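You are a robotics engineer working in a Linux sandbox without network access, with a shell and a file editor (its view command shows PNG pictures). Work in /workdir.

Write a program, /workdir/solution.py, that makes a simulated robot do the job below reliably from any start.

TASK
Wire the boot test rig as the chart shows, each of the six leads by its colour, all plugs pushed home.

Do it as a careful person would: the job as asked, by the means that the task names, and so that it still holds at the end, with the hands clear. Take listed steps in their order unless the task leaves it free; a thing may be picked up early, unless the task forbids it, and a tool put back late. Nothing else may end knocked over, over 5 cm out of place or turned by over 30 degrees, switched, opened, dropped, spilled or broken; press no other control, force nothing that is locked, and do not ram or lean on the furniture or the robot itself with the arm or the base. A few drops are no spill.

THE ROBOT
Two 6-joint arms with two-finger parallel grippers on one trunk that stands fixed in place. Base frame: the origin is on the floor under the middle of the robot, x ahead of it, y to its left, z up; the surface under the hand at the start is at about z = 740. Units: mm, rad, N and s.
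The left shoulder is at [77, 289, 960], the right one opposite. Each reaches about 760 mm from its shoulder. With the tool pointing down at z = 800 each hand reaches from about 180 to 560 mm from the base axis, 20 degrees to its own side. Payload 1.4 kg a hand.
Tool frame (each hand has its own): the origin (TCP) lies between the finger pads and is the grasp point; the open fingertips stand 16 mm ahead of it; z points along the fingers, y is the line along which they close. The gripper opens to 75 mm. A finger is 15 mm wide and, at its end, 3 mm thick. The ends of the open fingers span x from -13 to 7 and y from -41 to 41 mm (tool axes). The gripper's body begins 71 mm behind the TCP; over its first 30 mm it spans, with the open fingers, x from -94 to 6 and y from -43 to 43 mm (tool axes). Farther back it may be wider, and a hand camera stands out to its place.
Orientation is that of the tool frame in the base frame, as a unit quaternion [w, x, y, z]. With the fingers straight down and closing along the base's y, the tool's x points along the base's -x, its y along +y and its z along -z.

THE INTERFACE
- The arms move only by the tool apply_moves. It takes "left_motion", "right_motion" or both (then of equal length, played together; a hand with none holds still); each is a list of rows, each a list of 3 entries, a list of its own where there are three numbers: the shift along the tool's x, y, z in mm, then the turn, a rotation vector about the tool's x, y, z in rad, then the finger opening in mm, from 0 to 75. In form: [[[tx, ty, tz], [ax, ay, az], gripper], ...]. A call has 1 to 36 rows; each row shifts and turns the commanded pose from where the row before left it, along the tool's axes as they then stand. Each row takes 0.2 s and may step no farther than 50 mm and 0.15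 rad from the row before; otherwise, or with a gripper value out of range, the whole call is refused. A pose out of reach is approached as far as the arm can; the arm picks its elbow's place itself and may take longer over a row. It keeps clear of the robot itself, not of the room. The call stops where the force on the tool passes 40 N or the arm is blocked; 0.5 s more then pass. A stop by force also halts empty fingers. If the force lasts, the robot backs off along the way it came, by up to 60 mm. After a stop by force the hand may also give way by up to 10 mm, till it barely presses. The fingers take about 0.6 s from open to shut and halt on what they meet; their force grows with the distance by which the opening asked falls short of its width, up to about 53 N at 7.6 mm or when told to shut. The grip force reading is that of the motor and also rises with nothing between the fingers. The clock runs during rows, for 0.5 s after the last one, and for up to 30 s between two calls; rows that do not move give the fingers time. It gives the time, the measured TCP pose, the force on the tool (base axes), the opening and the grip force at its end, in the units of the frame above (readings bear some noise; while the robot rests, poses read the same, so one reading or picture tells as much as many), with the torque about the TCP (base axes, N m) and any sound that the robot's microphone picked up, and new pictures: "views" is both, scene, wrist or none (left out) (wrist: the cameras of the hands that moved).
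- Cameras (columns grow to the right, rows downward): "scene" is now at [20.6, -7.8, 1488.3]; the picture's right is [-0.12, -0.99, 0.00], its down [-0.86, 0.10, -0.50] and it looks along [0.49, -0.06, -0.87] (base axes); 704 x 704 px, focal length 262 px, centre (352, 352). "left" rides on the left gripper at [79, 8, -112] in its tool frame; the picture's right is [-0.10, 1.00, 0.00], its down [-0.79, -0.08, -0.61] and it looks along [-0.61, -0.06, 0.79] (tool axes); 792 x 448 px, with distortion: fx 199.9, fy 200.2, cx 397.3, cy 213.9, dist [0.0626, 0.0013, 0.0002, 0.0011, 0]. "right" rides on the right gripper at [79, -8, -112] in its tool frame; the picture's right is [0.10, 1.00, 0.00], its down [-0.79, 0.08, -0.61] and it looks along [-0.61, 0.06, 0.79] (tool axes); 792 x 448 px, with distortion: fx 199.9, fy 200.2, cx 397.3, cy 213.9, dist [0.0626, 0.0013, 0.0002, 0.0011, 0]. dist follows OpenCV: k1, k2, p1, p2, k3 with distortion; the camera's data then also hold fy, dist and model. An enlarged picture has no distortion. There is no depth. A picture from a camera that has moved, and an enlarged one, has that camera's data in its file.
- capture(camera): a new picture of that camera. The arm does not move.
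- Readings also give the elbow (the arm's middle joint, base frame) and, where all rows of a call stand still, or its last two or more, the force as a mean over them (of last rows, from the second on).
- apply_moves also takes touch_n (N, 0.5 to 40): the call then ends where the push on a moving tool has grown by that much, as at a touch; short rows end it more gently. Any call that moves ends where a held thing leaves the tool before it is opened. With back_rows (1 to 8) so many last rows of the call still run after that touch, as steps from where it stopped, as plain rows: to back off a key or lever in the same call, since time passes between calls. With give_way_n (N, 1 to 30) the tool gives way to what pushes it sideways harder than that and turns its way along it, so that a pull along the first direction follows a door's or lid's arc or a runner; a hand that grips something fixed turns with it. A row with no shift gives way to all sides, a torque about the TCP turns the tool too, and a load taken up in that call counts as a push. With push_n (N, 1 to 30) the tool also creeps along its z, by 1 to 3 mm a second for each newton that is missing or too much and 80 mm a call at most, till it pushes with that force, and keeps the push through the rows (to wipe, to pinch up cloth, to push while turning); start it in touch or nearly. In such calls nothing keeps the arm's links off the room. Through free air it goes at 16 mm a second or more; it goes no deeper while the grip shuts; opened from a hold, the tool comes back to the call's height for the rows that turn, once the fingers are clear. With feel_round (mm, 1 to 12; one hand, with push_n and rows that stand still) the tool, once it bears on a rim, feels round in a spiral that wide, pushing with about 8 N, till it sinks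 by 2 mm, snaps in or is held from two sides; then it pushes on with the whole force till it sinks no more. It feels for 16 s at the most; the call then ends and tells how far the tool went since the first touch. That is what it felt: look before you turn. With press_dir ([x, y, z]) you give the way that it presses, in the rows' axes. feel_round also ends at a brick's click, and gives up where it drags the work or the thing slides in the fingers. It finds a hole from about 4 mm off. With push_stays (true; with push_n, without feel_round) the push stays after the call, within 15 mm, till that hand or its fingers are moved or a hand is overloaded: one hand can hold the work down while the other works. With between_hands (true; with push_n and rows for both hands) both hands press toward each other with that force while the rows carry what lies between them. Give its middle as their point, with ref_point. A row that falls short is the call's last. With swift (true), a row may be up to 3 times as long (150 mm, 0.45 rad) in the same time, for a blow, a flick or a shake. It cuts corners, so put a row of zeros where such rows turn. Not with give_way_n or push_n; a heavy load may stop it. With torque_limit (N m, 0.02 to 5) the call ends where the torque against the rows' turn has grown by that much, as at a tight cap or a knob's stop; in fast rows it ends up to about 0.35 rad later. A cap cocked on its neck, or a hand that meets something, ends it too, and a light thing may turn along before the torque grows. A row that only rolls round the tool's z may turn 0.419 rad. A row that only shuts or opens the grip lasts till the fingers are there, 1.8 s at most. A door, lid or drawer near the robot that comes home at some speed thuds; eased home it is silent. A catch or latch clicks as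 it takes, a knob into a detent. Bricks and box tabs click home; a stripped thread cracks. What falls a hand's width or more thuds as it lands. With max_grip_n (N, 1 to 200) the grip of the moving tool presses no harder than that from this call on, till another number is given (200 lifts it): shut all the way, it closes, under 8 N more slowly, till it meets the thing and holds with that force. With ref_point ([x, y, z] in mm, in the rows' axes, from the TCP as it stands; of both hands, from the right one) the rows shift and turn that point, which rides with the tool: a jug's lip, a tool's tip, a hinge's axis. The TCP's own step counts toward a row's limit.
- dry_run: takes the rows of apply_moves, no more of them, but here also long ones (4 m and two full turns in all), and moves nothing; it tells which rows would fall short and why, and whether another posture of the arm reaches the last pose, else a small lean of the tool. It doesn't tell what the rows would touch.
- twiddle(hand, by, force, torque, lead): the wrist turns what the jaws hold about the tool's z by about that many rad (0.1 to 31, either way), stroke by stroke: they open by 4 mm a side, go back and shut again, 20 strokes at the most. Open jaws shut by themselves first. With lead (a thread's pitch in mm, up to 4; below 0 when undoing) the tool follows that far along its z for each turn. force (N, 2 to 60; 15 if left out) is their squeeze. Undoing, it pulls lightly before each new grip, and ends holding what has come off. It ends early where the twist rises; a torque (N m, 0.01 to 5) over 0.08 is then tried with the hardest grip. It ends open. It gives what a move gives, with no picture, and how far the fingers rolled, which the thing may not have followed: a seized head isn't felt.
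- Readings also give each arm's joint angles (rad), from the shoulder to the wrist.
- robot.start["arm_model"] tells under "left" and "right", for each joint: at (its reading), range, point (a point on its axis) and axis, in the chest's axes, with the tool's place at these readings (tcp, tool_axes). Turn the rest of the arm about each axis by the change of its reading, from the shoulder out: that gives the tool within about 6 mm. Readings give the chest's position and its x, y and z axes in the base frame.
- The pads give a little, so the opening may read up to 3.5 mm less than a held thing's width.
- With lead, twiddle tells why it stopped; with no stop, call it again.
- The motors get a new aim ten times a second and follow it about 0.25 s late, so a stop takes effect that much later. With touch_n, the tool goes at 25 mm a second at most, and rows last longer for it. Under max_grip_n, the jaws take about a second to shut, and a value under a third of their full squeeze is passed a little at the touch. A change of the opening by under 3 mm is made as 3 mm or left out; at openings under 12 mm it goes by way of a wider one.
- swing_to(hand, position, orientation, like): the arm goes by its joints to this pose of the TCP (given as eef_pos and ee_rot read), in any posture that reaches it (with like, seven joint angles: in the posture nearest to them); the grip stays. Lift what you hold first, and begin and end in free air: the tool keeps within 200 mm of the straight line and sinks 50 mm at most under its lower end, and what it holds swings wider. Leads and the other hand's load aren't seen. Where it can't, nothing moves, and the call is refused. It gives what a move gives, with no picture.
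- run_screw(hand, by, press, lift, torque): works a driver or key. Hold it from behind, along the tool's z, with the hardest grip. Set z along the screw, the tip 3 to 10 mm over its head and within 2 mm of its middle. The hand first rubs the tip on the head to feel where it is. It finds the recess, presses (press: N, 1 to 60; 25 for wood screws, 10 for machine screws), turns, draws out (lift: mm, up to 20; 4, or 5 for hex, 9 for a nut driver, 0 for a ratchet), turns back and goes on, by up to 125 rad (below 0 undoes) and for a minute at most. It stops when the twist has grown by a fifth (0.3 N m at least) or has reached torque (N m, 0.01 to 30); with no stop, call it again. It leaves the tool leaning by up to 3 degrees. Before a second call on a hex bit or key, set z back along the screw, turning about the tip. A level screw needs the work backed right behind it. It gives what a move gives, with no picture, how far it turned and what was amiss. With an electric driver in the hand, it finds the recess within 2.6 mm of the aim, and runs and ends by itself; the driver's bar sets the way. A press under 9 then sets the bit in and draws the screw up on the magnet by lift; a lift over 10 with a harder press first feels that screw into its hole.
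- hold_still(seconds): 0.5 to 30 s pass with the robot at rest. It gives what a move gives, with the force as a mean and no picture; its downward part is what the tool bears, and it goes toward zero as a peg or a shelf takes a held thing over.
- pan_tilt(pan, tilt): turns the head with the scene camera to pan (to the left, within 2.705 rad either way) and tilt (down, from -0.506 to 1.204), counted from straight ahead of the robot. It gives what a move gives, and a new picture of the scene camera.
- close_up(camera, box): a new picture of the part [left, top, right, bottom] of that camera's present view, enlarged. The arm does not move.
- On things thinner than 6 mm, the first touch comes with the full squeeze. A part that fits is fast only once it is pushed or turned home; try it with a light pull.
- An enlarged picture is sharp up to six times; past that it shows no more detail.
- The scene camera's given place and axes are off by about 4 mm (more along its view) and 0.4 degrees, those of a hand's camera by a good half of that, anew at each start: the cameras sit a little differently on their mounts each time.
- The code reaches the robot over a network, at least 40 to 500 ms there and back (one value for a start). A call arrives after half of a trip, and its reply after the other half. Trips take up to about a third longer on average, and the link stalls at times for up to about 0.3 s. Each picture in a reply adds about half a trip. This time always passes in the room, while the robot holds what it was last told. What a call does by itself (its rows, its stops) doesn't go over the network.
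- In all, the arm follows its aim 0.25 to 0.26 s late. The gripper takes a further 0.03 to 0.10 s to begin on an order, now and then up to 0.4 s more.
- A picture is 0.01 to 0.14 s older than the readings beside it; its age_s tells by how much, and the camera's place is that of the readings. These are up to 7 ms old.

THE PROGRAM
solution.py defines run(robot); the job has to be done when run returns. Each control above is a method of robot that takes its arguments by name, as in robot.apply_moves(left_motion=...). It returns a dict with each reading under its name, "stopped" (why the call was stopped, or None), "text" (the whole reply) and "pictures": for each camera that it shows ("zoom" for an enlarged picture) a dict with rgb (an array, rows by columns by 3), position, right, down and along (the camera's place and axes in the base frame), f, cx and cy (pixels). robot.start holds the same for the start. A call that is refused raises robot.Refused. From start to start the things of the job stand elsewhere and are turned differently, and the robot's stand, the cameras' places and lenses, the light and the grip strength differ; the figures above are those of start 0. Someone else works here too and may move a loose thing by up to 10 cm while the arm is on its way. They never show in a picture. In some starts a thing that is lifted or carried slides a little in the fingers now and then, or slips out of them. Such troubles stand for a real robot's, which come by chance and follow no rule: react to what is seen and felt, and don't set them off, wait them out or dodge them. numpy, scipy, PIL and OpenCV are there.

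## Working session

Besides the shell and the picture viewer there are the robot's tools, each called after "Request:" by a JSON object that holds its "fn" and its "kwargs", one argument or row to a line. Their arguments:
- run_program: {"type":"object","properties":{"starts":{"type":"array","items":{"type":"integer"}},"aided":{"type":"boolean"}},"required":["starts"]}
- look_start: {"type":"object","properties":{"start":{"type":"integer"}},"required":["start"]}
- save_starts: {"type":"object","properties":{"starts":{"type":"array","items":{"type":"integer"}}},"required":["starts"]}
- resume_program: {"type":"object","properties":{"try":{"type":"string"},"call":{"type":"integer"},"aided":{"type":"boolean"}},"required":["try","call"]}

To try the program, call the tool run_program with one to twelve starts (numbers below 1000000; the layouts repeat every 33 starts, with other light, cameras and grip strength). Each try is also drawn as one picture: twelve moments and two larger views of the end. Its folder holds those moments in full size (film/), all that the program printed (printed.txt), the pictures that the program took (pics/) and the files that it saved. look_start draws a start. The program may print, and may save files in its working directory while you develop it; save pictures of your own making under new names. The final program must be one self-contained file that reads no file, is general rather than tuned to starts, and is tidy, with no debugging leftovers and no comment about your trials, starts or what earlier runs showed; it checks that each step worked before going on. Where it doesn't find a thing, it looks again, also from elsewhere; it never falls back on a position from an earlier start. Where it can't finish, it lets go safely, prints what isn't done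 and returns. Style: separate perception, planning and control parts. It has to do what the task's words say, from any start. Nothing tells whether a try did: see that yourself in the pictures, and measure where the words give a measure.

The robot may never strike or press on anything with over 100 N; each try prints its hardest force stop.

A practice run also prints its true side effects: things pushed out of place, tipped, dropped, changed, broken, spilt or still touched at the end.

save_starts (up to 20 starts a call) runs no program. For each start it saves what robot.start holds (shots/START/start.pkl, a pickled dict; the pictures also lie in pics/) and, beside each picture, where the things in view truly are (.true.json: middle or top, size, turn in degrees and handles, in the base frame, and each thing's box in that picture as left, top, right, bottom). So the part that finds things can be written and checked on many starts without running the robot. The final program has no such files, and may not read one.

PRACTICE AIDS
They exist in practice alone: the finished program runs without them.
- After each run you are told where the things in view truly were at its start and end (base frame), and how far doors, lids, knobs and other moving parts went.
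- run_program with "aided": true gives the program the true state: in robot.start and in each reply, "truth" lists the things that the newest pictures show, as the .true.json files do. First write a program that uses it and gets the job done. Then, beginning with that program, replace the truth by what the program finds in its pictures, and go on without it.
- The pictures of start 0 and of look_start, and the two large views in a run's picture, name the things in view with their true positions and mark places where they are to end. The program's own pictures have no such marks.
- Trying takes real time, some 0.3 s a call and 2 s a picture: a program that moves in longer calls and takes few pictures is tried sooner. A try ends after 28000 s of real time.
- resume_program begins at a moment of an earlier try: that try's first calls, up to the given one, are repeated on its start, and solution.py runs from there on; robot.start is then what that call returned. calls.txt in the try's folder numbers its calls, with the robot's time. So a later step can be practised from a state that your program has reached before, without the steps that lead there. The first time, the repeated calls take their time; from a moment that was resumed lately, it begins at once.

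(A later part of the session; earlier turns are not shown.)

```bash
cd /workdir && cat src/h_plan.py exp/dev.py
```

```text
# ---------------------------------------------------------------- planning

# low and high corner of the rig, the board on it, the chart, the wall and the cabinet
FURNITURE = np.array([
    ((0, -380, 0), (BOX_DEPTH, 380, BOX_HEIGHT)),
    ((35, -200, 0), (BOX_DEPTH, -40, 62)),
    ((165, -400, 0), (400, 400, 500)),
    ((-600, 485, -100), (400, 700, 700)),
    ((-145, -900, -100), (400, -490, 205)),
], float)

# balls round the open hand and its camera, and round a plug: x, y, z and radius
HAND_BALLS = np.array([(x, side * y, z, radius) for side in (-1, 1) for x, y, z, radius in (
    (-8, 16, 13, 3), (2, 16, 13, 3), (-7, 18, -2, 5), (1, 18, -2, 5), (-7, 20, -20, 8), (1, 20, -20, 8),
    (-6, 24, -42, 15), (-10, 28, -82, 18), (-45, 28, -86, 18), (-80, 28, -86, 18),
    (79, 8, -112, 30), (40, 0, -115, 32), (0, 0, -140, 42), (40, 0, -170, 42), (20, 0, -240, 50))], float)
PLUG_BALLS = np.array([(-26, 0, 0, 7), (-15, 0, 0, 7), (-4, 0, 0, 7), (7, 0, 0, 2), (14, 0, 0, 2)], float)


def clearance(balls, poses, boxes):
    """The least gap between the balls, at any of these poses, and the boxes."""
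    middles = np.vstack([pose.apply(balls[:, :3]) for pose in poses])[:, None]
    low, high = np.reshape(boxes, (-1, 2, 3)).transpose(1, 0, 2)
    gaps = np.linalg.norm(np.maximum(np.maximum(low - middles, middles - high), 0), axis=-1)
    return (gaps.min(1, initial=np.inf) - np.tile(balls[:, 3], len(poses))).min()


def seated_box(socket):
    return socket_place(socket) + ((-40, -7, -7), (0, 7, 7))


@dataclass(eq=False)
class Step:
    """A hand takes a plug to a socket or, with no socket, drags a part of a lead to a better place."""
    cost: float
    hand: Hand
    plug: Plug
    grasp: Pose
    goal: Pose
    retreat: np.ndarray
    socket: str = None


class Planner:
    """Chooses the next step from what lies on the table.

    `setbacks` are the steps that have put no plug in a socket so far.
    """

    DEAREST = 18.0

    def __init__(self, hands, survey, taken, setbacks):
        self.hands, self.survey, self.taken, self.setbacks = hands, survey, taken, setbacks
        self.seated = [seated_box(name) for name in taken]
        self.free = {lead: [name for name in lead.sockets if name not in taken] for lead in LEADS}
        self.found = {lead: [plug for plug in survey.plugs if plug.lead is lead] for lead in LEADS}
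        self.plugs = [plug for lead in LEADS for plug in self.found[lead][:len(self.free[lead])]]
        self.reached = {}

    def reaches(self, hand, poses):
        """Whether the hand gets through these poses with some room in its joints."""
        arm = hand.arm
        try:
            path = arm.path(poses, 90.0)
        except Halted:
            return False
        return min(arm.chain.margin(joints - arm.error) for joints in path) > 0.14

    def feasible(self, step):
        start, end = step.plug.pose @ step.grasp, step.goal @ step.grasp
        low = way_up(start, step.retreat) if step.socket else way_across(start, end, step.retreat)
        if clearance(HAND_BALLS, [start, *low], FURNITURE) < 4 or clearance(HAND_BALLS, [start, *low], self.seated) < 1:
            return False
        if step.plug.score and clearance(PLUG_BALLS, [pose @ step.grasp.inv() for pose in low], self.seated) < 0:
            return False
        there = [*way_down(start), start]
        key = (step.hand, step.plug, step.grasp)
        if key not in self.reached:
            self.reached[key] = self.reaches(step.hand, there)
        onward = [low[-1].moved(30 * EZ), end.moved((-25, 0, 30)), end] if step.socket else []
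        return self.reached[key] and self.reaches(step.hand, [*there, *low, *onward, end.moved(90 * EZ)])

    def retreat(self, plug):
        """The shortest pull backward that frees the plug from under the seated ones."""
        for way in (0, 15, 30):
            retreat = -way * plug.pose.R[:, 0]
            if clearance(PLUG_BALLS, way_up(plug.pose, retreat), self.seated) > 6:
                break
        return retreat

    def hindrance(self, plug):
        """How badly other things lie where the fingers go down, or over the plug."""
        survey, side = self.survey, plug.lead.shape.width / 2
        others = [lead for lead in LEADS if lead is not plug.lead]
        beside = sum(survey.clutter(plug.pose, (-25, -3), ys, leads) for gap, leads in ((2, others), (6, [plug.lead]))
                     for ys in ((side + gap, side + 10), (-side - 10, -side - gap)))
        over = survey.clutter(plug.pose, (-30, -2), (-3, 3), others)
        return min(max(beside - 8, 0) / 25, 3) + min(max(over - 6, 0) / 10, 2)

    def covers(self, lead):
        """How many other plugs this lead will lie near once it is wired."""
        ends = np.array([SOCKETS[name] for name in lead.sockets])
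        half, angle = np.ptp(ends) / 2, np.linspace(0, math.pi, 40)
        loop = np.c_[-38 - (134 - 0.45 * half) * np.sin(angle) ** 0.7, ends.mean() + half * np.cos(angle)]
        return sum(np.linalg.norm(loop - plug.pose.apply(MIDDLE)[:2], axis=1).min() < 28
                   for plug in self.plugs if plug.lead is not lead)

    def blocks(self, plug, socket):
        """How many other plugs will be hard to take once this one is in the socket."""
        box = seated_box(socket)
        return sum(clearance(HAND_BALLS, [other.pose @ grasp_of(other.lead.shape, 0.52)], box) < 7
                   or clearance(PLUG_BALLS, [other.pose.moved(28 * EZ)], box) < 7
                   for other in self.plugs if other is not plug)

    def sockets_for(self, plug):
        """The free sockets of its lead, each with the cost of crossing the other plug's way."""
        free = self.free[plug.lead]
        mates = [other for other in self.found[plug.lead] if other is not plug]
        if len(free) < 2 or not mates:
            return [(name, 0.0) for name in free]
        left = plug.pose.p[1] > mates[0].pose.p[1]
        return [(free[0], 0.0 if left else 3.0), (free[1], 3.0 if left else 0.0)]

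    def strains(self, lead, start, goal, length):
        """Whether a move from start to goal may pull at a seated plug of the lead, with this length between."""
        anchors = [socket_place(name) for name in lead.sockets if name in self.taken]
        return any(np.linalg.norm(goal - anchor) > max(np.linalg.norm(start - anchor), length) for anchor in anchors)

    def places_for(self, plug, socket):
        """Spots in front of the socket to set the plug down on, each with its cost."""
        lead, others = plug.lead, [lead for lead in LEADS if lead is not plug.lead]
        places = []
        for x in (-75, -105, -135):
            for share in (1.0, 0.7, 0.4):
                y = np.clip(plug.pose.p[1] + share * (SOCKETS[socket] - plug.pose.p[1]), -370, 370)
                for rest in (0.0, 0.3, 0.6):
                    place = Pose(turn(EZ * rest * plug.pose.yaw), (x, y, plug.pose.p[2]))
                    move = plug.pose.to(place)
                    if np.linalg.norm(move / np.repeat([25, 0.5], 3)) < 1 or self.strains(lead, plug.pose.p, place.p, 230):
                        continue
                    clutter = self.survey.clutter(place, (-30, 10), (-20, 20), others)
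                    places.append((min(clutter / 80, 2) + 1.5 * abs(place.yaw) + 0.8 * (1 - share) - 0.004 * x, place))
        return places

    def steps(self, cost, plug, goals, socket=None):
        """The ways to take this plug to one of the goals, with the costs of hand, grasp and setbacks added."""
        shape, middle, retreat = plug.lead.shape, plug.pose.apply(MIDDLE), self.retreat(plug)
        cost += self.hindrance(plug)
        if socket:
            grasps = [(0.0, grasp_of(shape, 0.52)), (0.5, grasp_of(shape, 0.3)), (1.5, grasp_of(shape, 0.7))]
        else:
            grasps = [(0.0, grasp_of(shape, tilt, backwards)) for tilt in (0.3, 0.0) for backwards in (False, True)]
        for hand in self.hands:
            for extra, grasp in grasps:
                for earlier in self.setbacks:
                    if earlier.plug.lead is plug.lead:
                        again = (np.linalg.norm(earlier.plug.pose.apply(MIDDLE) - middle) < 15
                                 and bool(earlier.socket) == bool(socket))
                        alike = earlier.hand is hand and np.allclose(earlier.grasp.R, grasp.R)
                        extra += (0.4 if socket else 0.9) + again * (1.2 + alike)
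                for spot, goal in goals:
                    across = hand.arm.rig.apply((goal.p + middle) / 2)[1] * (1 if hand.arm.side == "right" else -1)
                    total = cost + extra + spot + 0.006 * max(across + 40, 0)
                    yield Step(total, hand, plug, grasp, goal, retreat, socket)

    def cable_steps(self, lead, plug):
        """Pulls at the cable that draw this plug, or one that doesn't show, into the open."""
        hanging = [socket_place(name) for name in lead.sockets if name in self.taken]
        for stretch in self.survey.cable_of(lead):
            middle = stretch.pose.apply(MIDDLE)
            if any(np.linalg.norm(middle - socket) < 120 for socket in hanging):
                continue
            open_table = np.array([-150, SOCKETS[self.free[lead][0]], middle[2]])
            way = open_table - middle if plug is None else middle - plug.pose.apply(MIDDLE)
            far = np.linalg.norm(way)
            goal = np.clip(middle + way * 55 / max(far, 1), (-220, -350, 0), (-80, 350, 10))
            if np.linalg.norm(goal - middle) > 25 and not self.strains(lead, middle, goal, 0 if plug is None else 190):
                cost = 10 - 0.005 * far if plug is None else 7 + 0.04 * far
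                yield from self.steps(cost, stretch, [(0.0, stretch.pose.moved(goal - middle))])

    def steps_for(self, plug):
        lead = plug.lead
        begun = len(self.free[lead]) < 2
        cost = 0.6 * self.covers(lead) - 1.5 * begun + 8 * max(0.78 - plug.score, 0) + 4 * (plug not in self.plugs)
        for socket, crossing in self.sockets_for(plug):
            goal = Pose(None, socket_place(socket))
            way = cost + crossing + 0.008 * np.linalg.norm(goal.p - plug.pose.p)
            yield from self.steps(way + 4 * self.blocks(plug, socket), plug, [(0.0, goal)], socket)
            if crossing or plug not in self.plugs:
                continue
            places = self.places_for(plug, socket)
            for extra, back in ((4.5, Pose()), (5.5, Pose(None, -17 * EX))):
                part = Plug(lead, plug.pose @ back, plug.score)
                yield from self.steps(way + extra, part, [(spot, place @ back) for spot, place in places])
        if plug in self.plugs and plug.score > Survey.SURE:
            yield from self.cable_steps(lead, plug)

    def next_step(self, groping=False):
        """The cheapest step that can be made, or None; `groping` allows pulls at leads whose plugs don't show."""
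        steps = []
        for lead in LEADS:
            if self.free[lead]:
                steps += [step for plug in self.found[lead] for step in self.steps_for(plug)]
                steps += self.cable_steps(lead, None) if groping else ()
        steps = sorted((step for step in steps if step.cost < self.DEAREST), key=lambda step: step.cost)
        return next(filter(self.feasible, steps), None)


class Job:
    """Wires the rig plug by plug, looking at the table anew before each step, and then checks every plug."""

    GAP = 1.6

    def __init__(self, robot):
        self.troubles = (Failed, Halted, robot.Refused, ValueError)
        self.head = Head(robot)
        self.hands = left, right = [Hand(robot, side) for side in ("left", "right")]
        left.arm.partner, right.arm.partner = right.arm, left.arm
        self.taken, self.home, self.setbacks = set(), set(), []

    def attempt(self, hand, action, *arguments):
        """The result of the hand's action; after any trouble the hand lets go, and the result is None."""
        try:
            return action(*arguments)
        except self.troubles as trouble:
            print(f"The {hand.arm.side} hand stops: {trouble}.")
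        for recover in (hand.give_up, hand.park):
            try:
                recover()
            except self.troubles as trouble:
                print(f"The {hand.arm.side} hand doesn't get clear: {trouble}.")
        return None

    def clear_view(self):
        for hand in self.hands:
            away = np.linalg.norm(hand.arm.reading.p - hand.parking.p) > 70
            if away or hand.arm.adrift:
                self.attempt(hand, hand.park)

    def hand_at(self, socket):
        on_left = self.head.rig.apply(socket_place(socket))[1] > 0
        return self.hands[0 if on_left else 1]

    def begin(self):
        self.clear_view()
        if not self.head.find_rig():
            return False
        for hand in self.hands:
            hand.arm.rig, hand.wrist.rig_map = self.head.rig, self.head.rig_map
        return True

    def choose(self):
        """The next step, by the head camera or else by a closer look with a hand's."""
        survey = Survey(self.head.table_views(), self.taken)
        planner = Planner(self.hands, survey, self.taken, self.setbacks)
        step = planner.next_step()
        for socket in SOCKETS:
            if step is None and socket not in self.taken:
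                hand = self.hand_at(socket)
                view = self.attempt(hand, hand.overlook, SOCKETS[socket])
                self.clear_view()
                if view is not None:
                    step = Planner(self.hands, Survey([view], self.taken), self.taken, self.setbacks).next_step()
        return step or planner.next_step(groping=True)

    def carry_out(self, step):
        hand, socket = step.hand, step.socket
        if socket is None:
            hand.drag(step.plug.lead, step.plug.pose @ step.grasp, step.goal @ step.grasp, step.retreat)
            return
        hand.pick(step.plug, step.grasp, step.retreat)
        hand.plug_in(socket_place(socket))
        self.taken.add(socket)
        self.judge(socket, hand.see_seated(socket_place(socket)))

    def judge(self, socket, pose):
        self.home.discard(socket)
        if pose is not None and pose.p[0] > -self.GAP:
            self.home.add(socket)

    def secure(self, socket):
        """Looks at the plug in this socket, and pushes it again till it is home; False if that was needed."""
        lead = next(lead for lead in LEADS if socket in lead.sockets)
        hand, place = self.hand_at(socket), socket_place(socket)
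        for round_ in range(5):
            pose = self.attempt(hand, hand.visit, lead, place)
            self.judge(socket, pose)
            if socket in self.home or pose is None or round_ == 4:
                break
            self.attempt(hand, hand.press_again, pose, place, round_ % 2 == 1)
            self.clear_view()
        if pose is None:
            self.clear_view()
            plugs = Survey(self.head.table_views(), self.taken).plugs
            loose = sum(plug.lead is lead and plug.score > Survey.SURE for plug in plugs)
            if loose > sum(name not in self.taken for name in lead.sockets):
                self.taken.discard(socket)
        return round_ == 0 and socket in self.taken

    def wire(self):
        while len(self.taken) < len(SOCKETS) and len(self.setbacks) < 25:
            self.clear_view()
            step = self.choose()
            if step is None:
                return
            self.attempt(step.hand, self.carry_out, step)
            if step.socket in self.taken - self.home:
                self.clear_view()
                self.secure(step.socket)
            if step.socket not in self.taken:
                self.setbacks.append(step)

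    def inspect(self):
        """Checks every plug; True if none had to be touched or was gone."""
        untouched = True
        for hand in self.hands:
            self.clear_view()
            for socket in SOCKETS:
                if socket in self.taken and self.hand_at(socket) is hand:
                    untouched &= self.secure(socket)
        self.clear_view()
        return untouched


def run(robot):
    job = Job(robot)
    if job.begin():
        for _ in range(3):
            job.wire()
            if job.inspect():
                break
    else:
        print("The rig doesn't show.")
    missing = [name for name in SOCKETS if name not in job.home]
    print("Not seen to be home: " + ", ".join(missing) if missing else "All twelve plugs are home.")

import pickle, functools
np.set_printoptions(precision=2,suppress=True,linewidth=200)
LOG=[]; OUT=open('trace.txt','w')
def say(*a): print(*a,file=OUT,flush=True)
def pp(P): return (P.R,P.p)
def keep(tag,**kw): LOG.append(dict(kw,tag=tag))
def keepview(tag,v,**kw):
    d=dict(vars(v),pose=pp(v.pose),reading=pp(v.reading)); d['rgb']=cv2.imencode('.jpg',v.rgb,[cv2.IMWRITE_JPEG_QUALITY,97,cv2.IMWRITE_JPEG_SAMPLING_FACTOR,cv2.IMWRITE_JPEG_SAMPLING_FACTOR_444])[1]
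    keep(tag,view=d,**kw)
def dump(): pickle.dump(LOG,open('log.pkl','wb'))
def hook(cls,name):
    def deco(f):
        old=getattr(cls,name); setattr(cls,name,lambda self,*a,**k:f(old,self,*a,**k))
    return deco
SH={BANANA:'banana',BARREL:'barrel',JACK:'jack',USB:'usb'}
@hook(Wrist,'look')
def _(old,w,*A,**K):
    a=w.arm; before=a.pose; v,ok=old(w,*A,**K); d=before.to(a.pose)
    say(f'    look#{len(LOG)} t={a.reply["time_s"]} ok={ok} p={a.pose.p} corr={d[:3]} {np.degrees(d[3:])} w={a.width}')
    keepview('look',v,ok=ok,side=a.side,tool=pp(a.pose),width=a.width,mount=pp(w.mount),q=a.q,aim=a.aim,joints=a.joints,slack=a.slack.copy()); return v,ok
@hook(EdgeFit,'find')
def _(old,e,expected,*A,**K):
    r=old(e,expected,*A,**K); d=expected.inv()@r[0]
    say(f'    fit#{len(LOG)} {SH[e.shape]} m={r[1]:.2f} p={r[0].p} d={d.p} {np.degrees(turn_of(d.R))}')
    keepview('fit',e.view,shape=SH[e.shape],expected=pp(expected),found=pp(r[0]),match=r[1],args=A,jaws=e.jaws and (pp(e.jaws[0]),e.jaws[1])); return r
@hook(Head,'find_rig')
def _(old,h):
    r=old(h)
    if r: keepview('scene',h.view,rig=pp(h.rig),faces=h.rig_map.faces)
    return r
@hook(Survey,'__init__')
def _(old,s,views,*A,**K):
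    n=len(LOG)
    for v in views: keepview('table',v)
    old(s,views,*A,**K); say(f'survey#{n}',' '.join(f'{p.lead.name[:3]}({p.pose.p[0]:.0f},{p.pose.p[1]:.0f},{math.degrees(p.pose.yaw):.0f};{p.score:.2f})' for p in s.plugs))
@hook(Arm,'push')
def _(old,a,goal,lead_in,point,force,*A,**K):
    try: old(a,goal,lead_in,point,force,*A,**K)
    finally:
        d=goal.to(a.pose); say(f'    push {force} tip={a.pose.apply(point)} rot={np.degrees(d[3:])} f={a.reply[a.side+"_wrist_force"]}')
@hook(Arm,'_read')
def _(old,a,r):
    old(a,r); h=[l for l in r['text'].splitlines() if l.startswith('heard')]
    if h or r['stopped']: say('    !!',a.side,r['time_s'],h,r['stopped'])
@hook(Arm,'ease_in')
def _(old,a,goal,*A,**K):
    r=old(a,goal,*A,**K); keep('ease',goal=pp(goal),side=a.side); a.goal=goal; return r
@hook(Hand,'_enter')
def _(old,h,socket,*A,**K):
    look=h.wrist.look
    def spy(*A,**K):
        r=look(*A,**K); say('      tip err',h._tip()-socket,np.degrees(h.arm.goal.to(h.arm.pose)[3:])); return r
    h.wrist.look=spy
    try: return old(h,socket,*A,**K)
    finally: del h.wrist.look
import traceback
@hook(Job,'carry_out')
def _(old,j,s):
    say(f'== {s.plug.lead.name} at {s.plug.pose.p[:2]} yaw {math.degrees(s.plug.pose.yaw):.0f} sc {s.plug.score:.2f} {s.hand.arm.side} cost {s.cost:.2f} tilt {math.degrees(math.acos(-s.grasp.R[2,2])):.0f} back {s.grasp.R[0,0]>0} ->',s.socket or (s.goal.p,round(math.degrees(s.goal.yaw))))
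    old(j,s)
@hook(Job,'attempt')
def _(old,j,hand,action,*A):
    if action.__name__ in('press_again','overlook'): say('==',action.__name__,A[1:] or A)
    def f(*A):
        try: return action(*A)
        except Exception as e: say('  FAILED',repr(e),'' if isinstance(e,(Failed,Halted)) else traceback.format_exc()); raise
    return old(j,hand,f,*A)
@hook(Job,'inspect')
def _(old,j): say('== inspect'); dump(); return old(j)
@hook(Hand,'_shut_at')
def _(old,h,goal,*A):
    old(h,goal,*A); say('    shut',(h.arm.pose.p-goal.p),h.arm.width,h.arm.reply[h.arm.side+'_wrist_force'])
_run=run
def run(robot):
    try: _run(robot)
    finally: dump()
```

Request:
{"fn": "run_program", "kwargs": {
  "starts": [0,14,21,29]
}}

```text
start 0: the program ran to its end; ended at 853 s after 349 calls; force stops 0; side effects: none; picture: runs/018_start0/film.png
truly, at the start (base frame, mm): red lead middle [319.0, 253.0, 744.0]; red plug middle [395.0, 315.0, 746.0], turned -68.0 degrees; red plug middle [417.0, 259.0, 746.0], turned -70.0 degrees; black lead middle [295.0, 204.0, 743.0]; black plug middle [394.0, 197.0, 746.0], turned -110.0 degrees; black plug middle [372.0, 142.0, 746.0], turned -112.0 degrees; yellow lead middle [337.0, 38.0, 742.0]; yellow plug middle [433.0, 58.0, 746.0], turned -96.0 degrees; yellow plug middle [427.0, -2.0, 746.0], turned -96.0 degrees; white lead middle [336.0, -83.0, 742.0]; white plug middle [424.0, -46.0, 746.0], turned -86.0 degrees; white plug middle [428.0, -106.0, 746.0], turned -86.0 degrees; blue lead middle [270.0, -268.0, 742.0]; blue plug middle [354.0, -223.0, 744.0], turned -80.0 degrees; blue plug middle [365.0, -282.0, 744.0], turned -80.0 degrees; green lead middle [290.0, -416.0, 742.0]
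truly, at the end (base frame, mm): red lead middle [397.0, 241.0, 761.0]; red plug middle [482.0, 305.0, 774.0], turned -90.0 degrees; red plug middle [482.0, 174.0, 774.0], turned -90.0 degrees; black lead middle [416.0, 166.0, 762.0]; black plug middle [482.0, 58.0, 774.0], turned -90.0 degrees; black plug middle [482.0, 255.0, 774.0], turned -90.0 degrees; yellow lead middle [443.0, 50.0, 810.0]; yellow plug middle [482.0, 126.0, 774.0], turned -90.0 degrees; yellow plug middle [482.0, 10.0, 774.0], turned -90.0 degrees; white lead middle [390.0, -72.0, 758.0]; white plug middle [479.0, -38.0, 774.0], turned -90.0 degrees; white plug middle [479.0, -103.0, 774.0], turned -90.0 degrees; blue lead middle [394.0, -220.0, 758.0]; blue plug middle [478.0, -155.0, 774.0], turned -90.0 degrees; blue plug middle [478.0, -285.0, 774.0], turned -90.0 degrees; green lead middle [398.0, -291.0, 761.0]
All twelve plugs are home.

start 14: the program ran to its end; ended at 743 s after 373 calls; force stops 1, the hardest at 40 N; side effects: none; picture: runs/018_start14/film.png
truly, at the start (base frame, mm): red lead middle [297.0, 361.0, 744.0]; red plug middle [378.0, 421.0, 746.0], turned -71.0 degrees; red plug middle [392.0, 364.0, 746.0], turned -70.0 degrees; black lead middle [328.0, 296.0, 744.0]; black plug middle [424.0, 323.0, 746.0], turned -91.0 degrees; black plug middle [420.0, 262.0, 746.0], turned -92.0 degrees; yellow lead middle [393.0, 136.0, 742.0]; yellow plug middle [491.0, 143.0, 746.0], turned -103.0 degrees; yellow plug middle [478.0, 85.0, 746.0], turned -103.0 degrees; white lead middle [365.0, -7.0, 744.0]; white plug middle [459.0, 7.0, 746.0], turned -102.0 degrees; white plug middle [447.0, -59.0, 748.0], turned -104.0 degrees; blue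 lead middle [410.0, -79.0, 742.0]; blue plug middle [502.0, -106.0, 744.0], turned -125.0 degrees; blue plug middle [467.0, -156.0, 744.0], turned -125.0 degrees; green lead middle [432.0, -391.0, 742.0]
truly, at the end (base frame, mm): red lead middle [444.0, 340.0, 761.0]; red plug middle [532.0, 405.0, 774.0], turned -90.0 degrees; red plug middle [532.0, 274.0, 774.0], turned -90.0 degrees; black lead middle [455.0, 258.0, 761.0]; black plug middle [532.0, 355.0, 774.0], turned -90.0 degrees; black plug middle [532.0, 158.0, 774.0], turned -90.0 degrees; yellow lead middle [443.0, 167.0, 757.0]; yellow plug middle [532.0, 226.0, 774.0], turned -90.0 degrees; yellow plug middle [532.0, 110.0, 774.0], turned -90.0 degrees; white lead middle [440.0, 29.0, 758.0]; white plug middle [529.0, 62.0, 774.0], turned -90.0 degrees; white plug middle [529.0, -3.0, 774.0], turned -90.0 degrees; blue lead middle [444.0, -120.0, 758.0]; blue plug middle [528.0, -55.0, 774.0], turned -90.0 degrees; blue plug middle [528.0, -185.0, 774.0], turned -90.0 degrees; green lead middle [448.0, -190.0, 761.0]
The left hand stops: stopped in row 2 (left hand): the force on the tool passed its limit at 40 N (the readings are from after the stop); the commanded pose is now the measured one.
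All twelve plugs are home.

start 21: the program ran to its end; ended at 983 s after 447 calls; force stops 2, the hardest at 40 N; side effects: none; picture: runs/018_start21/film.png
truly, at the start (base frame, mm): red lead middle [319.0, 431.0, 742.0]; red plug middle [416.0, 418.0, 746.0], turned -115.0 degrees; red plug middle [390.0, 364.0, 746.0], turned -115.0 degrees; black lead middle [393.0, 221.0, 742.0]; black plug middle [487.0, 247.0, 746.0], turned -90.0 degrees; black plug middle [487.0, 187.0, 746.0], turned -90.0 degrees; yellow lead middle [315.0, 164.0, 742.0]; yellow plug middle [412.0, 179.0, 746.0], turned -99.0 degrees; yellow plug middle [403.0, 120.0, 746.0], turned -99.0 degrees; white lead middle [373.0, -28.0, 742.0]; white plug middle [447.0, 32.0, 746.0], turned -69.0 degrees; white plug middle [468.0, -24.0, 746.0], turned -69.0 degrees; blue lead middle [328.0, -121.0, 743.0]; blue plug middle [421.0, -141.0, 744.0], turned -120.0 degrees; blue plug middle [391.0, -192.0, 745.0], turned -121.0 degrees; green lead middle [399.0, -202.0, 742.0]
truly, at the end (base frame, mm): red lead middle [444.0, 339.0, 758.0]; red plug middle [532.0, 405.0, 774.0], turned -90.0 degrees; red plug middle [532.0, 274.0, 774.0], turned -90.0 degrees; black lead middle [455.0, 257.0, 758.0]; black plug middle [532.0, 355.0, 774.0], turned -90.0 degrees; black plug middle [532.0, 158.0, 774.0], turned -90.0 degrees; yellow lead middle [443.0, 167.0, 759.0]; yellow plug middle [532.0, 226.0, 774.0], turned -90.0 degrees; yellow plug middle [532.0, 110.0, 774.0], turned -90.0 degrees; white lead middle [440.0, 30.0, 759.0]; white plug middle [529.0, 62.0, 774.0], turned -90.0 degrees; white plug middle [529.0, -3.0, 774.0], turned -90.0 degrees;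 blue lead middle [443.0, -121.0, 759.0]; blue plug middle [528.0, -56.0, 774.0], turned -89.0 degrees; blue plug middle [528.0, -185.0, 774.0], turned -90.0 degrees; green lead middle [449.0, -192.0, 758.0]
The left hand stops: the plug doesn't show between the fingers.
The right hand stops: stopped in row 2 (right hand): the force on the tool passed its limit at 40 N (the readings are from after the stop); the commanded pose is now the measured one.
The right hand stops: stopped in row 3 (right hand): the force on the tool passed its limit at 40 N (the readings are from after the stop); the commanded pose is now the measured one.
The right hand stops: the pin doesn't find the socket.
All twelve plugs are home.

start 29: the program ran to its end; ended at 958 s after 453 calls; force stops 0; side effects: none; picture: runs/018_start29/film.png
truly, at the start (base frame, mm): red lead middle [312.0, 356.0, 742.0]; red plug middle [408.0, 337.0, 746.0], turned -119.0 degrees; red plug middle [379.0, 284.0, 746.0], turned -119.0 degrees; black lead middle [368.0, 220.0, 742.0]; black plug middle [466.0, 233.0, 746.0], turned -95.0 degrees; black plug middle [454.0, 179.0, 746.0], turned -101.0 degrees; yellow lead middle [361.0, 121.0, 742.0]; yellow plug middle [457.0, 102.0, 746.0], turned -118.0 degrees; yellow plug middle [429.0, 49.0, 746.0], turned -118.0 degrees; white lead middle [399.0, -128.0, 742.0]; white plug middle [483.0, -82.0, 746.0], turned -80.0 degrees; white plug middle [493.0, -141.0, 746.0], turned -80.0 degrees; blue lead middle [322.0, -158.0, 743.0]; blue plug middle [412.0, -126.0, 745.0], turned -89.0 degrees; blue plug middle [413.0, -187.0, 744.0], turned -89.0 degrees; green lead middle [391.0, -379.0, 742.0]
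truly, at the end (base frame, mm): red lead middle [444.0, 291.0, 759.0]; red plug middle [532.0, 355.0, 774.0], turned -90.0 degrees; red plug middle [532.0, 224.0, 774.0], turned -90.0 degrees; black lead middle [465.0, 207.0, 758.0]; black plug middle [532.0, 305.0, 774.0], turned -90.0 degrees; black plug middle [532.0, 107.0, 774.0], turned -89.0 degrees; yellow lead middle [444.0, 113.0, 758.0]; yellow plug middle [532.0, 176.0, 774.0], turned -91.0 degrees; yellow plug middle [532.0, 60.0, 774.0], turned -90.0 degrees; white lead middle [443.0, -23.0, 755.0]; white plug middle [529.0, 12.0, 774.0], turned -90.0 degrees; white plug middle [528.0, -53.0, 773.0], turned -90.0 degrees; blue lead middle [444.0, -170.0, 759.0]; blue plug middle [528.0, -105.0, 775.0], turned -90.0 degrees; blue plug middle [528.0, -235.0, 774.0], turned -91.0 degrees; green lead middle [448.0, -241.0, 761.0]
The right hand stops: the fingers don't hold the plug alone.
The left hand stops: the pin doesn't find the socket.
The right hand stops: the plug isn't where it was.
The left hand stops: nothing is between the fingers.
The left hand stops: the fingers don't hold the plug alone.
The left hand stops: the fingers don't hold the plug alone.
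The left hand stops: the fingers don't hold the plug alone.
The right hand stops: the plug isn't where it was.
All twelve plugs are home.
```

View /workdir/runs/018_start29/film.png

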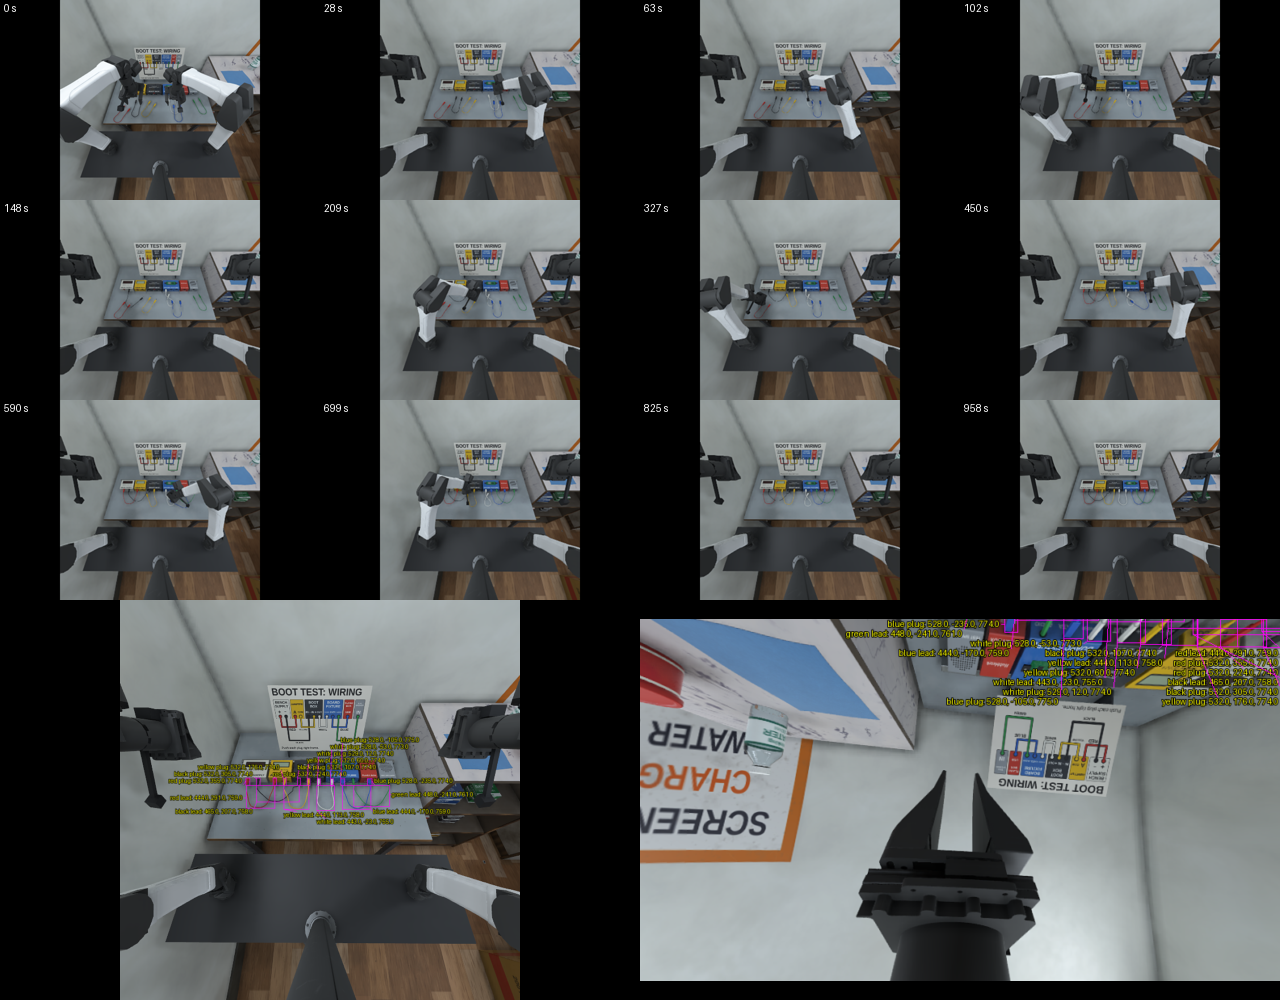

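```bash
cd /workdir; for s in 0 14 21 29; do echo "--- $s"; grep -E "^(==|  FAILED)" runs/018_start$s/trace.txt | cut -c1-170; done; ls runs/018_start0 runs/018_start0/film
```

```text
--- 0
== white at [-47.1  -70.58] yaw 4 sc 1.01 right cost 0.44 tilt 30 back False -> fixture POWER
== white at [-48.98  -6.34] yaw 8 sc 1.08 right cost -1.05 tilt 30 back False -> boot OUT
== yellow at [-52.11  32.1 ] yaw -4 sc 1.02 left cost 0.70 tilt 30 back False -> boot IN+
== yellow at [-40.43  97.95] yaw 4 sc 1.05 left cost -0.86 tilt 30 back False -> ammeter COM
== blue at [-113.34 -244.81] yaw 8 sc 0.95 right cost 0.94 tilt 30 back False -> flash USB
== blue at [-122.   -166.88] yaw 60 sc 0.95 right cost -0.43 tilt 30 back False -> fixture DATA
== green at [ -97.18 -350.72] yaw 32 sc 1.02 right cost 0.82 tilt 30 back False -> speaker IN
== green at [-126.01 -267.51] yaw 56 sc 1.04 right cost -0.21 tilt 30 back False -> fixture AUDIO
== red at [-84.08 354.48] yaw 20 sc 1.02 left cost 1.32 tilt 30 back False -> supply +
== red at [-50.24 293.15] yaw 20 sc 1.04 left cost -0.08 tilt 30 back False -> ammeter A
== black at [-75.22 165.27] yaw -56 sc 1.01 left cost 0.86 tilt 30 back False -> boot IN-
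== black at [-113.6    76.82] yaw -64 sc 0.96 left cost 0.45 tilt 30 back False -> supply -
== inspect
--- 14
== yellow at [-51.64  16.95] yaw -12 sc 1.03 left cost 0.52 tilt 30 back False -> boot IN+
== yellow at [-37.71  75.34] yaw -12 sc 1.00 left cost -0.72 tilt 30 back False -> ammeter COM
== white at [-66.44 -61.82] yaw -12 sc 1.10 left cost 0.79 tilt 30 back False -> boot OUT
== black at [-105.13  257.07] yaw 0 sc 0.96 left cost 0.91 tilt 30 back False -> supply -
== black at [-113.26  173.47] yaw -48 sc 0.79 left cost -0.37 tilt 30 back False -> boot IN-
== red at [-83.14 204.33] yaw -4 sc 1.02 left cost 0.70 tilt 30 back False -> ammeter A
  FAILED Halted('stopped in row 2 (left hand): the force on the tool passed its limit at 40 N (the readings are from after the stop); the commanded pose is now the measur
== blue at [ -63.67 -230.23] yaw -36 sc 0.99 right cost 1.18 tilt 30 back False -> flash USB
== white at [ -77.61 -132.92] yaw -40 sc 1.06 right cost -0.62 tilt 30 back False -> fixture POWER
== blue at [ -21.89 -178.06] yaw 4 sc 0.94 right cost -0.95 tilt 30 back False -> fixture DATA
== red at [-152.17  368.74] yaw 44 sc 1.02 left cost 1.66 tilt 30 back False -> supply +
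== red at [-82.06 198.1 ] yaw -40 sc 0.96 left cost 1.30 tilt 17 back False -> ammeter A
== green at [ -34.61 -376.37] yaw 28 sc 1.04 right cost 2.17 tilt 17 back False -> fixture AUDIO
== press_again (array([   0., -172.,   34.]), False)
== green at [ -51.76 -304.32] yaw -32 sc 1.06 right cost -0.95 tilt 30 back False -> speaker IN
== inspect
--- 21
== white at [-80.05 -26.33] yaw 20 sc 1.09 left cost 0.70 tilt 30 back False -> boot OUT
  FAILED Failed("the plug doesn't show between the fingers") 
== white at [-61.42   1.14] yaw 0 sc 1.06 left cost 0.94 tilt 30 back False -> boot OUT
== white at [-53.65 -92.86] yaw -20 sc 1.05 right cost -0.35 tilt 30 back False -> fixture POWER
== black at [-42.02 121.7 ] yaw 0 sc 1.00 left cost 1.06 tilt 30 back False -> boot IN-
== black at [-38.84 188.79] yaw 20 sc 1.05 left cost -0.00 tilt 30 back False -> supply -
== yellow at [-126.7    52.91] yaw -8 sc 1.04 left cost 1.04 tilt 30 back False -> boot IN+
== yellow at [-116.33  138.9 ] yaw 52 sc 1.00 left cost -0.53 tilt 30 back False -> ammeter COM
== red at [-141.65  293.79] yaw -24 sc 0.99 left cost 1.34 tilt 30 back False -> ammeter A
== red at [-111.31  370.62] yaw 60 sc 1.01 left cost -0.55 tilt 30 back False -> supply +
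== green at [ -35.14 -292.01] yaw 0 sc 1.07 right cost 1.73 tilt 30 back False -> speaker IN
  FAILED Halted('stopped in row 2 (right hand): the force on the tool passed its limit at 40 N (the readings are from after the stop); the commanded pose is now the measu
== blue at [-108.59 -214.19] yaw -32 sc 1.01 right cost 1.77 tilt 30 back False -> fixture DATA
== green at [ -37.66 -232.16] yaw 0 sc 1.07 right cost 1.61 tilt 30 back False -> fixture AUDIO
  FAILED Halted('stopped in row 3 (right hand): the force on the tool passed its limit at 40 N (the readings are from after the stop); the commanded pose is now the measu
== green at [ -30.64 -289.77] yaw 0 sc 1.06 right cost 3.62 tilt 17 back False -> speaker IN
== green at [ -33.25 -228.86] yaw 0 sc 1.06 right cost 2.18 tilt 17 back False -> fixture AUDIO
== blue at [-111.58 -268.5 ] yaw -72 sc 0.95 right cost 0.34 tilt 30 back False -> flash USB
  FAILED Failed("the pin doesn't find the socket") 
== blue at [ -62.23 -258.91] yaw -32 sc 1.02 right cost -0.54 tilt 30 back False -> flash USB
== inspect
--- 29
== white at [ -32.14 -154.05] yaw 8 sc 1.07 right cost 0.77 tilt 30 back False -> fixture POWER
== white at [-39.78 -91.85] yaw -12 sc 1.04 right cost 0.35 tilt 30 back False -> boot OUT
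  FAILED Failed("the fingers don't hold the plug alone") 
== black at [-62.45 216.77] yaw -4 sc 1.01 left cost 1.40 tilt 30 back False -> supply -
== black at [-76.32 154.95] yaw -40 sc 0.86 left cost -0.08 tilt 30 back False -> boot IN-
== yellow at [-102.67   27.73] yaw -28 sc 1.02 left cost 0.86 tilt 30 back False -> boot IN+
== yellow at [-53.39 103.71] yaw 16 sc 1.04 left cost -0.59 tilt 30 back False -> ammeter COM
  FAILED Failed("the pin doesn't find the socket") 
== red at [-124.29  315.58] yaw -28 sc 1.00 left cost 1.04 tilt 30 back False -> supply +
== red at [-154.18  245.71] yaw -72 sc 0.99 left cost -0.21 tilt 30 back False -> ammeter A
== blue at [-114. -201.] yaw 0 sc 1.00 right cost 1.62 tilt 30 back False -> flash USB
== green at [ -58.25 -334.14] yaw 16 sc 1.05 right cost 1.40 tilt 30 back False -> fixture AUDIO
== green at [ -48.27 -386.8 ] yaw -56 sc 1.04 right cost -0.91 tilt 30 back False -> speaker IN
== blue at [-112.17 -108.39] yaw 56 sc 0.91 right cost 4.74 tilt 30 back False -> fixture DATA
== white at [-64.11 -69.82] yaw 40 sc 0.55 right cost 5.87 tilt 30 back False -> boot OUT
  FAILED Failed("the plug isn't where it was") 
== yellow at [-48.42 114.54] yaw 20 sc 1.02 left cost 5.91 tilt 17 back False -> (array([-152.  ,  161.  ,    6.06]), 0)
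  FAILED Failed('nothing is between the fingers') 
== yellow at [-28.5 115.6] yaw 12 sc 1.03 left cost 0.30 tilt 30 back False -> ammeter COM
  FAILED Failed("the fingers don't hold the plug alone") 
== yellow at [-28.65 115.54] yaw 12 sc 1.03 left cost 2.94 tilt 30 back False -> ammeter COM
  FAILED Failed("the fingers don't hold the plug alone") 
== yellow at [-28.84 115.51] yaw 12 sc 1.03 left cost 5.05 tilt 40 back False -> ammeter COM
  FAILED Failed("the fingers don't hold the plug alone") 
== white at [-64.14 -69.8 ] yaw 40 sc 0.55 right cost 8.44 tilt 30 back False -> boot OUT
  FAILED Failed("the plug isn't where it was") 
== yellow at [-36.7   87.55] yaw 0 sc 1.02 left cost 9.69 tilt 17 back False -> (array([-152.  ,  161.  ,    6.06]), 0)
== yellow at [-147.5   186.75] yaw 52 sc 1.02 left cost 2.12 tilt 30 back False -> ammeter COM
== white at [-106.11  -58.71] yaw -7 sc 0.00 right cost 13.33 tilt 17 back False -> (array([-157.97,  -40.41,    6.06]), -7)
== white at [-56.48 -54.92] yaw -8 sc 1.00 right cost 0.89 tilt 30 back False -> boot OUT
== inspect
runs/018_start0:
calls.txt
film
film.png
log.pkl
pics
printed.txt
solution.py
trace.txt

runs/018_start0/film:
00_0s.png
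01_33s.png
02_58s.png
03_101s.png
04_149s.png
05_211s.png
06_264s.png
07_376s.png
08_522s.png
09_684s.png
10_760s.png
11_853s.png
```

```bash
cd /workdir && for s in 0 14 21 29; do echo "--- $s"; sed -n '/== inspect/,$p' runs/018_start$s/trace.txt | grep -E "fit#" | cut -c1-130; done
```

```text
--- 0
    fit#229 banana m=0.96 p=[  0.24 339.92  33.73] d=[ 3.24 -0.08 -0.27] [-0.75 -0.46  0.22]
    fit#231 banana m=0.93 p=[  1.21 289.78  33.22] d=[ 4.21 -0.22 -0.78] [-31.38  -0.49  -0.66]
    fit#233 banana m=0.91 p=[  0.12 209.01  33.83] d=[ 3.12  0.01 -0.17] [-31.19  -0.53   0.14]
    fit#235 banana m=0.95 p=[ -0.25 160.86  34.13] d=[ 2.75 -0.14  0.13] [-12.08  -0.03   0.68]
    fit#237 banana m=0.89 p=[ 0.08 93.04 33.79] d=[ 3.08  0.04 -0.21] [-4.84 -0.36 -0.42]
    fit#239 banana m=0.94 p=[-0.54 44.92 34.3 ] d=[ 2.46 -0.08  0.3 ] [ 0.04 -0.32  0.02]
    fit#242 barrel m=0.93 p=[-0.12 -3.06 34.07] d=[ 2.88 -0.06  0.07] [-15.75  -0.1    0.25]
    fit#244 barrel m=0.87 p=[ -0.08 -68.07  34.03] d=[ 2.92 -0.07  0.03] [-0.09 -0.26  0.01]
    fit#246 usb m=0.89 p=[  -0.37 -120.25   34.21] d=[ 2.63 -0.25  0.21] [-0.78 -0.02  0.4 ]
    fit#248 jack m=0.98 p=[  -0.22 -172.04   34.14] d=[ 2.78 -0.04  0.14] [-14.64  -0.05   0.01]
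    fit#250 usb m=0.88 p=[  -0.71 -250.12   34.44] d=[ 2.29 -0.12  0.44] [-0.3  -0.51 -0.21]
    fit#252 jack m=0.97 p=[  -0.33 -340.08   34.16] d=[ 2.67 -0.08  0.16] [-0.75 -0.35 -0.31]
--- 14
    fit#207 banana m=0.96 p=[  0.   340.17  33.8 ] d=[ 3.    0.17 -0.2 ] [ 7.42 -0.74  0.27]
    fit#209 banana m=0.91 p=[  0.6  289.91  33.5 ] d=[ 3.6  -0.09 -0.5 ] [ 0.91 -0.77  0.31]
    fit#211 banana m=0.97 p=[  0.34 208.9   33.68] d=[ 3.34 -0.1  -0.32] [-31.24  -0.45   0.37]
    fit#213 banana m=0.97 p=[ -0.32 160.98  34.11] d=[ 2.68 -0.02  0.11] [-0.09 -0.43  0.03]
    fit#215 banana m=0.91 p=[ 0.15 93.03 33.81] d=[ 3.15  0.03 -0.19] [11.61 -0.3  -0.1 ]
    fit#217 banana m=0.89 p=[-0.59 45.   34.27] d=[2.41 0.   0.27] [ 0.19 -0.42 -0.14]
    fit#219 barrel m=0.86 p=[-0.66 -2.98 34.44] d=[2.34 0.02 0.44] [-0.01 -0.29 -0.09]
    fit#222 barrel m=0.93 p=[ -0.08 -68.15  34.11] d=[ 2.92 -0.15  0.11] [4.14 0.01 0.17]
    fit#225 usb m=0.88 p=[  -0.55 -120.     34.36] d=[ 2.45 -0.    0.36] [ 0.04 -0.31  0.12]
    fit#227 jack m=0.94 p=[  -0.19 -172.05   34.2 ] d=[ 2.81 -0.05  0.2 ] [ 0.23 -0.12  0.18]
    fit#229 usb m=0.82 p=[  -0.5  -249.87   34.4 ] d=[2.5  0.13 0.4 ] [-0.17 -0.25 -0.04]
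    fit#231 jack m=0.91 p=[  -0.42 -340.04   34.18] d=[ 2.58 -0.04  0.18] [ 2.61 -0.5  -0.35]
--- 21
    fit#267 banana m=0.95 p=[  0.26 340.01  33.64] d=[ 3.26  0.01 -0.36] [-3.53 -0.43  0.17]
    fit#269 banana m=0.91 p=[  0.43 290.02  33.63] d=[ 3.43  0.02 -0.37] [-10.95  -0.33   0.23]
    fit#271 banana m=0.97 p=[  0.23 208.91  33.7 ] d=[ 3.23 -0.09 -0.3 ] [ 0.23 -0.31 -0.  ]
    fit#273 banana m=0.93 p=[ -0.51 161.01  34.21] d=[2.49 0.01 0.21] [-30.09   0.22  -0.1 ]
    fit#275 banana m=0.91 p=[ 0.01 93.01 33.8 ] d=[ 3.01  0.01 -0.2 ] [-0.3  -0.41 -0.17]
    fit#277 banana m=0.85 p=[-0.37 44.98 34.17] d=[ 2.63 -0.02  0.17] [-0.28 -0.29 -0.08]
    fit#279 barrel m=0.78 p=[-0.54 -3.01 34.28] d=[ 2.46 -0.01  0.28] [-0.6  -0.17 -0.01]
    fit#282 barrel m=0.90 p=[ -0.63 -68.04  34.43] d=[ 2.37 -0.04  0.43] [-30.23   0.93   0.7 ]
    fit#285 usb m=0.88 p=[  -0.6  -120.13   34.3 ] d=[ 2.4  -0.13  0.3 ] [-0.84 -0.6   1.22]
    fit#287 jack m=0.91 p=[  -0.29 -172.04   34.26] d=[ 2.71 -0.04  0.26] [27.28 -0.1   0.11]
    fit#289 usb m=0.83 p=[  -0.33 -250.16   34.31] d=[ 2.67 -0.16  0.31] [-0.32 -0.06  0.15]
    fit#291 jack m=0.91 p=[  -0.5  -340.03   34.24] d=[ 2.5  -0.03  0.24] [-0.82 -0.37 -0.43]
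--- 29
    fit#272 banana m=0.92 p=[  0.15 340.13  33.91] d=[ 3.15  0.13 -0.09] [ 0.78 -0.22  0.2 ]
    fit#274 banana m=0.93 p=[  0.21 289.99  33.81] d=[ 3.21 -0.01 -0.19] [ 0.66 -0.39  0.38]
    fit#276 banana m=0.95 p=[  0.32 209.09  33.71] d=[ 3.32  0.09 -0.29] [28.43 -0.33 -0.16]
    fit#278 banana m=0.95 p=[  0.08 161.14  33.8 ] d=[ 3.08  0.14 -0.2 ] [-30.13  -0.31  -0.75]
    fit#280 banana m=0.91 p=[ 0.17 92.79 33.69] d=[ 3.17 -0.21 -0.31] [-15.2   -0.36   1.13]
    fit#282 banana m=0.93 p=[ 0.14 44.95 33.78] d=[ 3.14 -0.05 -0.22] [ 0.64 -0.44 -0.01]
    fit#284 barrel m=0.88 p=[ 0.11 -2.99 33.94] d=[ 3.11  0.01 -0.06] [-5.03  0.09  0.02]
    fit#286 barrel m=0.88 p=[ -0.84 -68.09  33.97] d=[ 2.16 -0.09 -0.03] [ 0.28 -2.1  -0.19]
    fit#288 usb m=0.91 p=[   0.36 -119.77   33.99] d=[ 3.36  0.23 -0.01] [-1.88  1.83  0.12]
    fit#290 jack m=0.94 p=[  -0.29 -172.14   34.2 ] d=[ 2.71 -0.14  0.2 ] [ 0.   -0.38  0.51]
    fit#292 usb m=0.89 p=[  -0.67 -249.85   34.36] d=[2.33 0.15 0.36] [-0.24 -0.19 -0.47]
    fit#294 jack m=0.92 p=[  -0.45 -340.14   34.24] d=[ 2.55 -0.14  0.24] [ 2.05 -0.45 -0.34]
```

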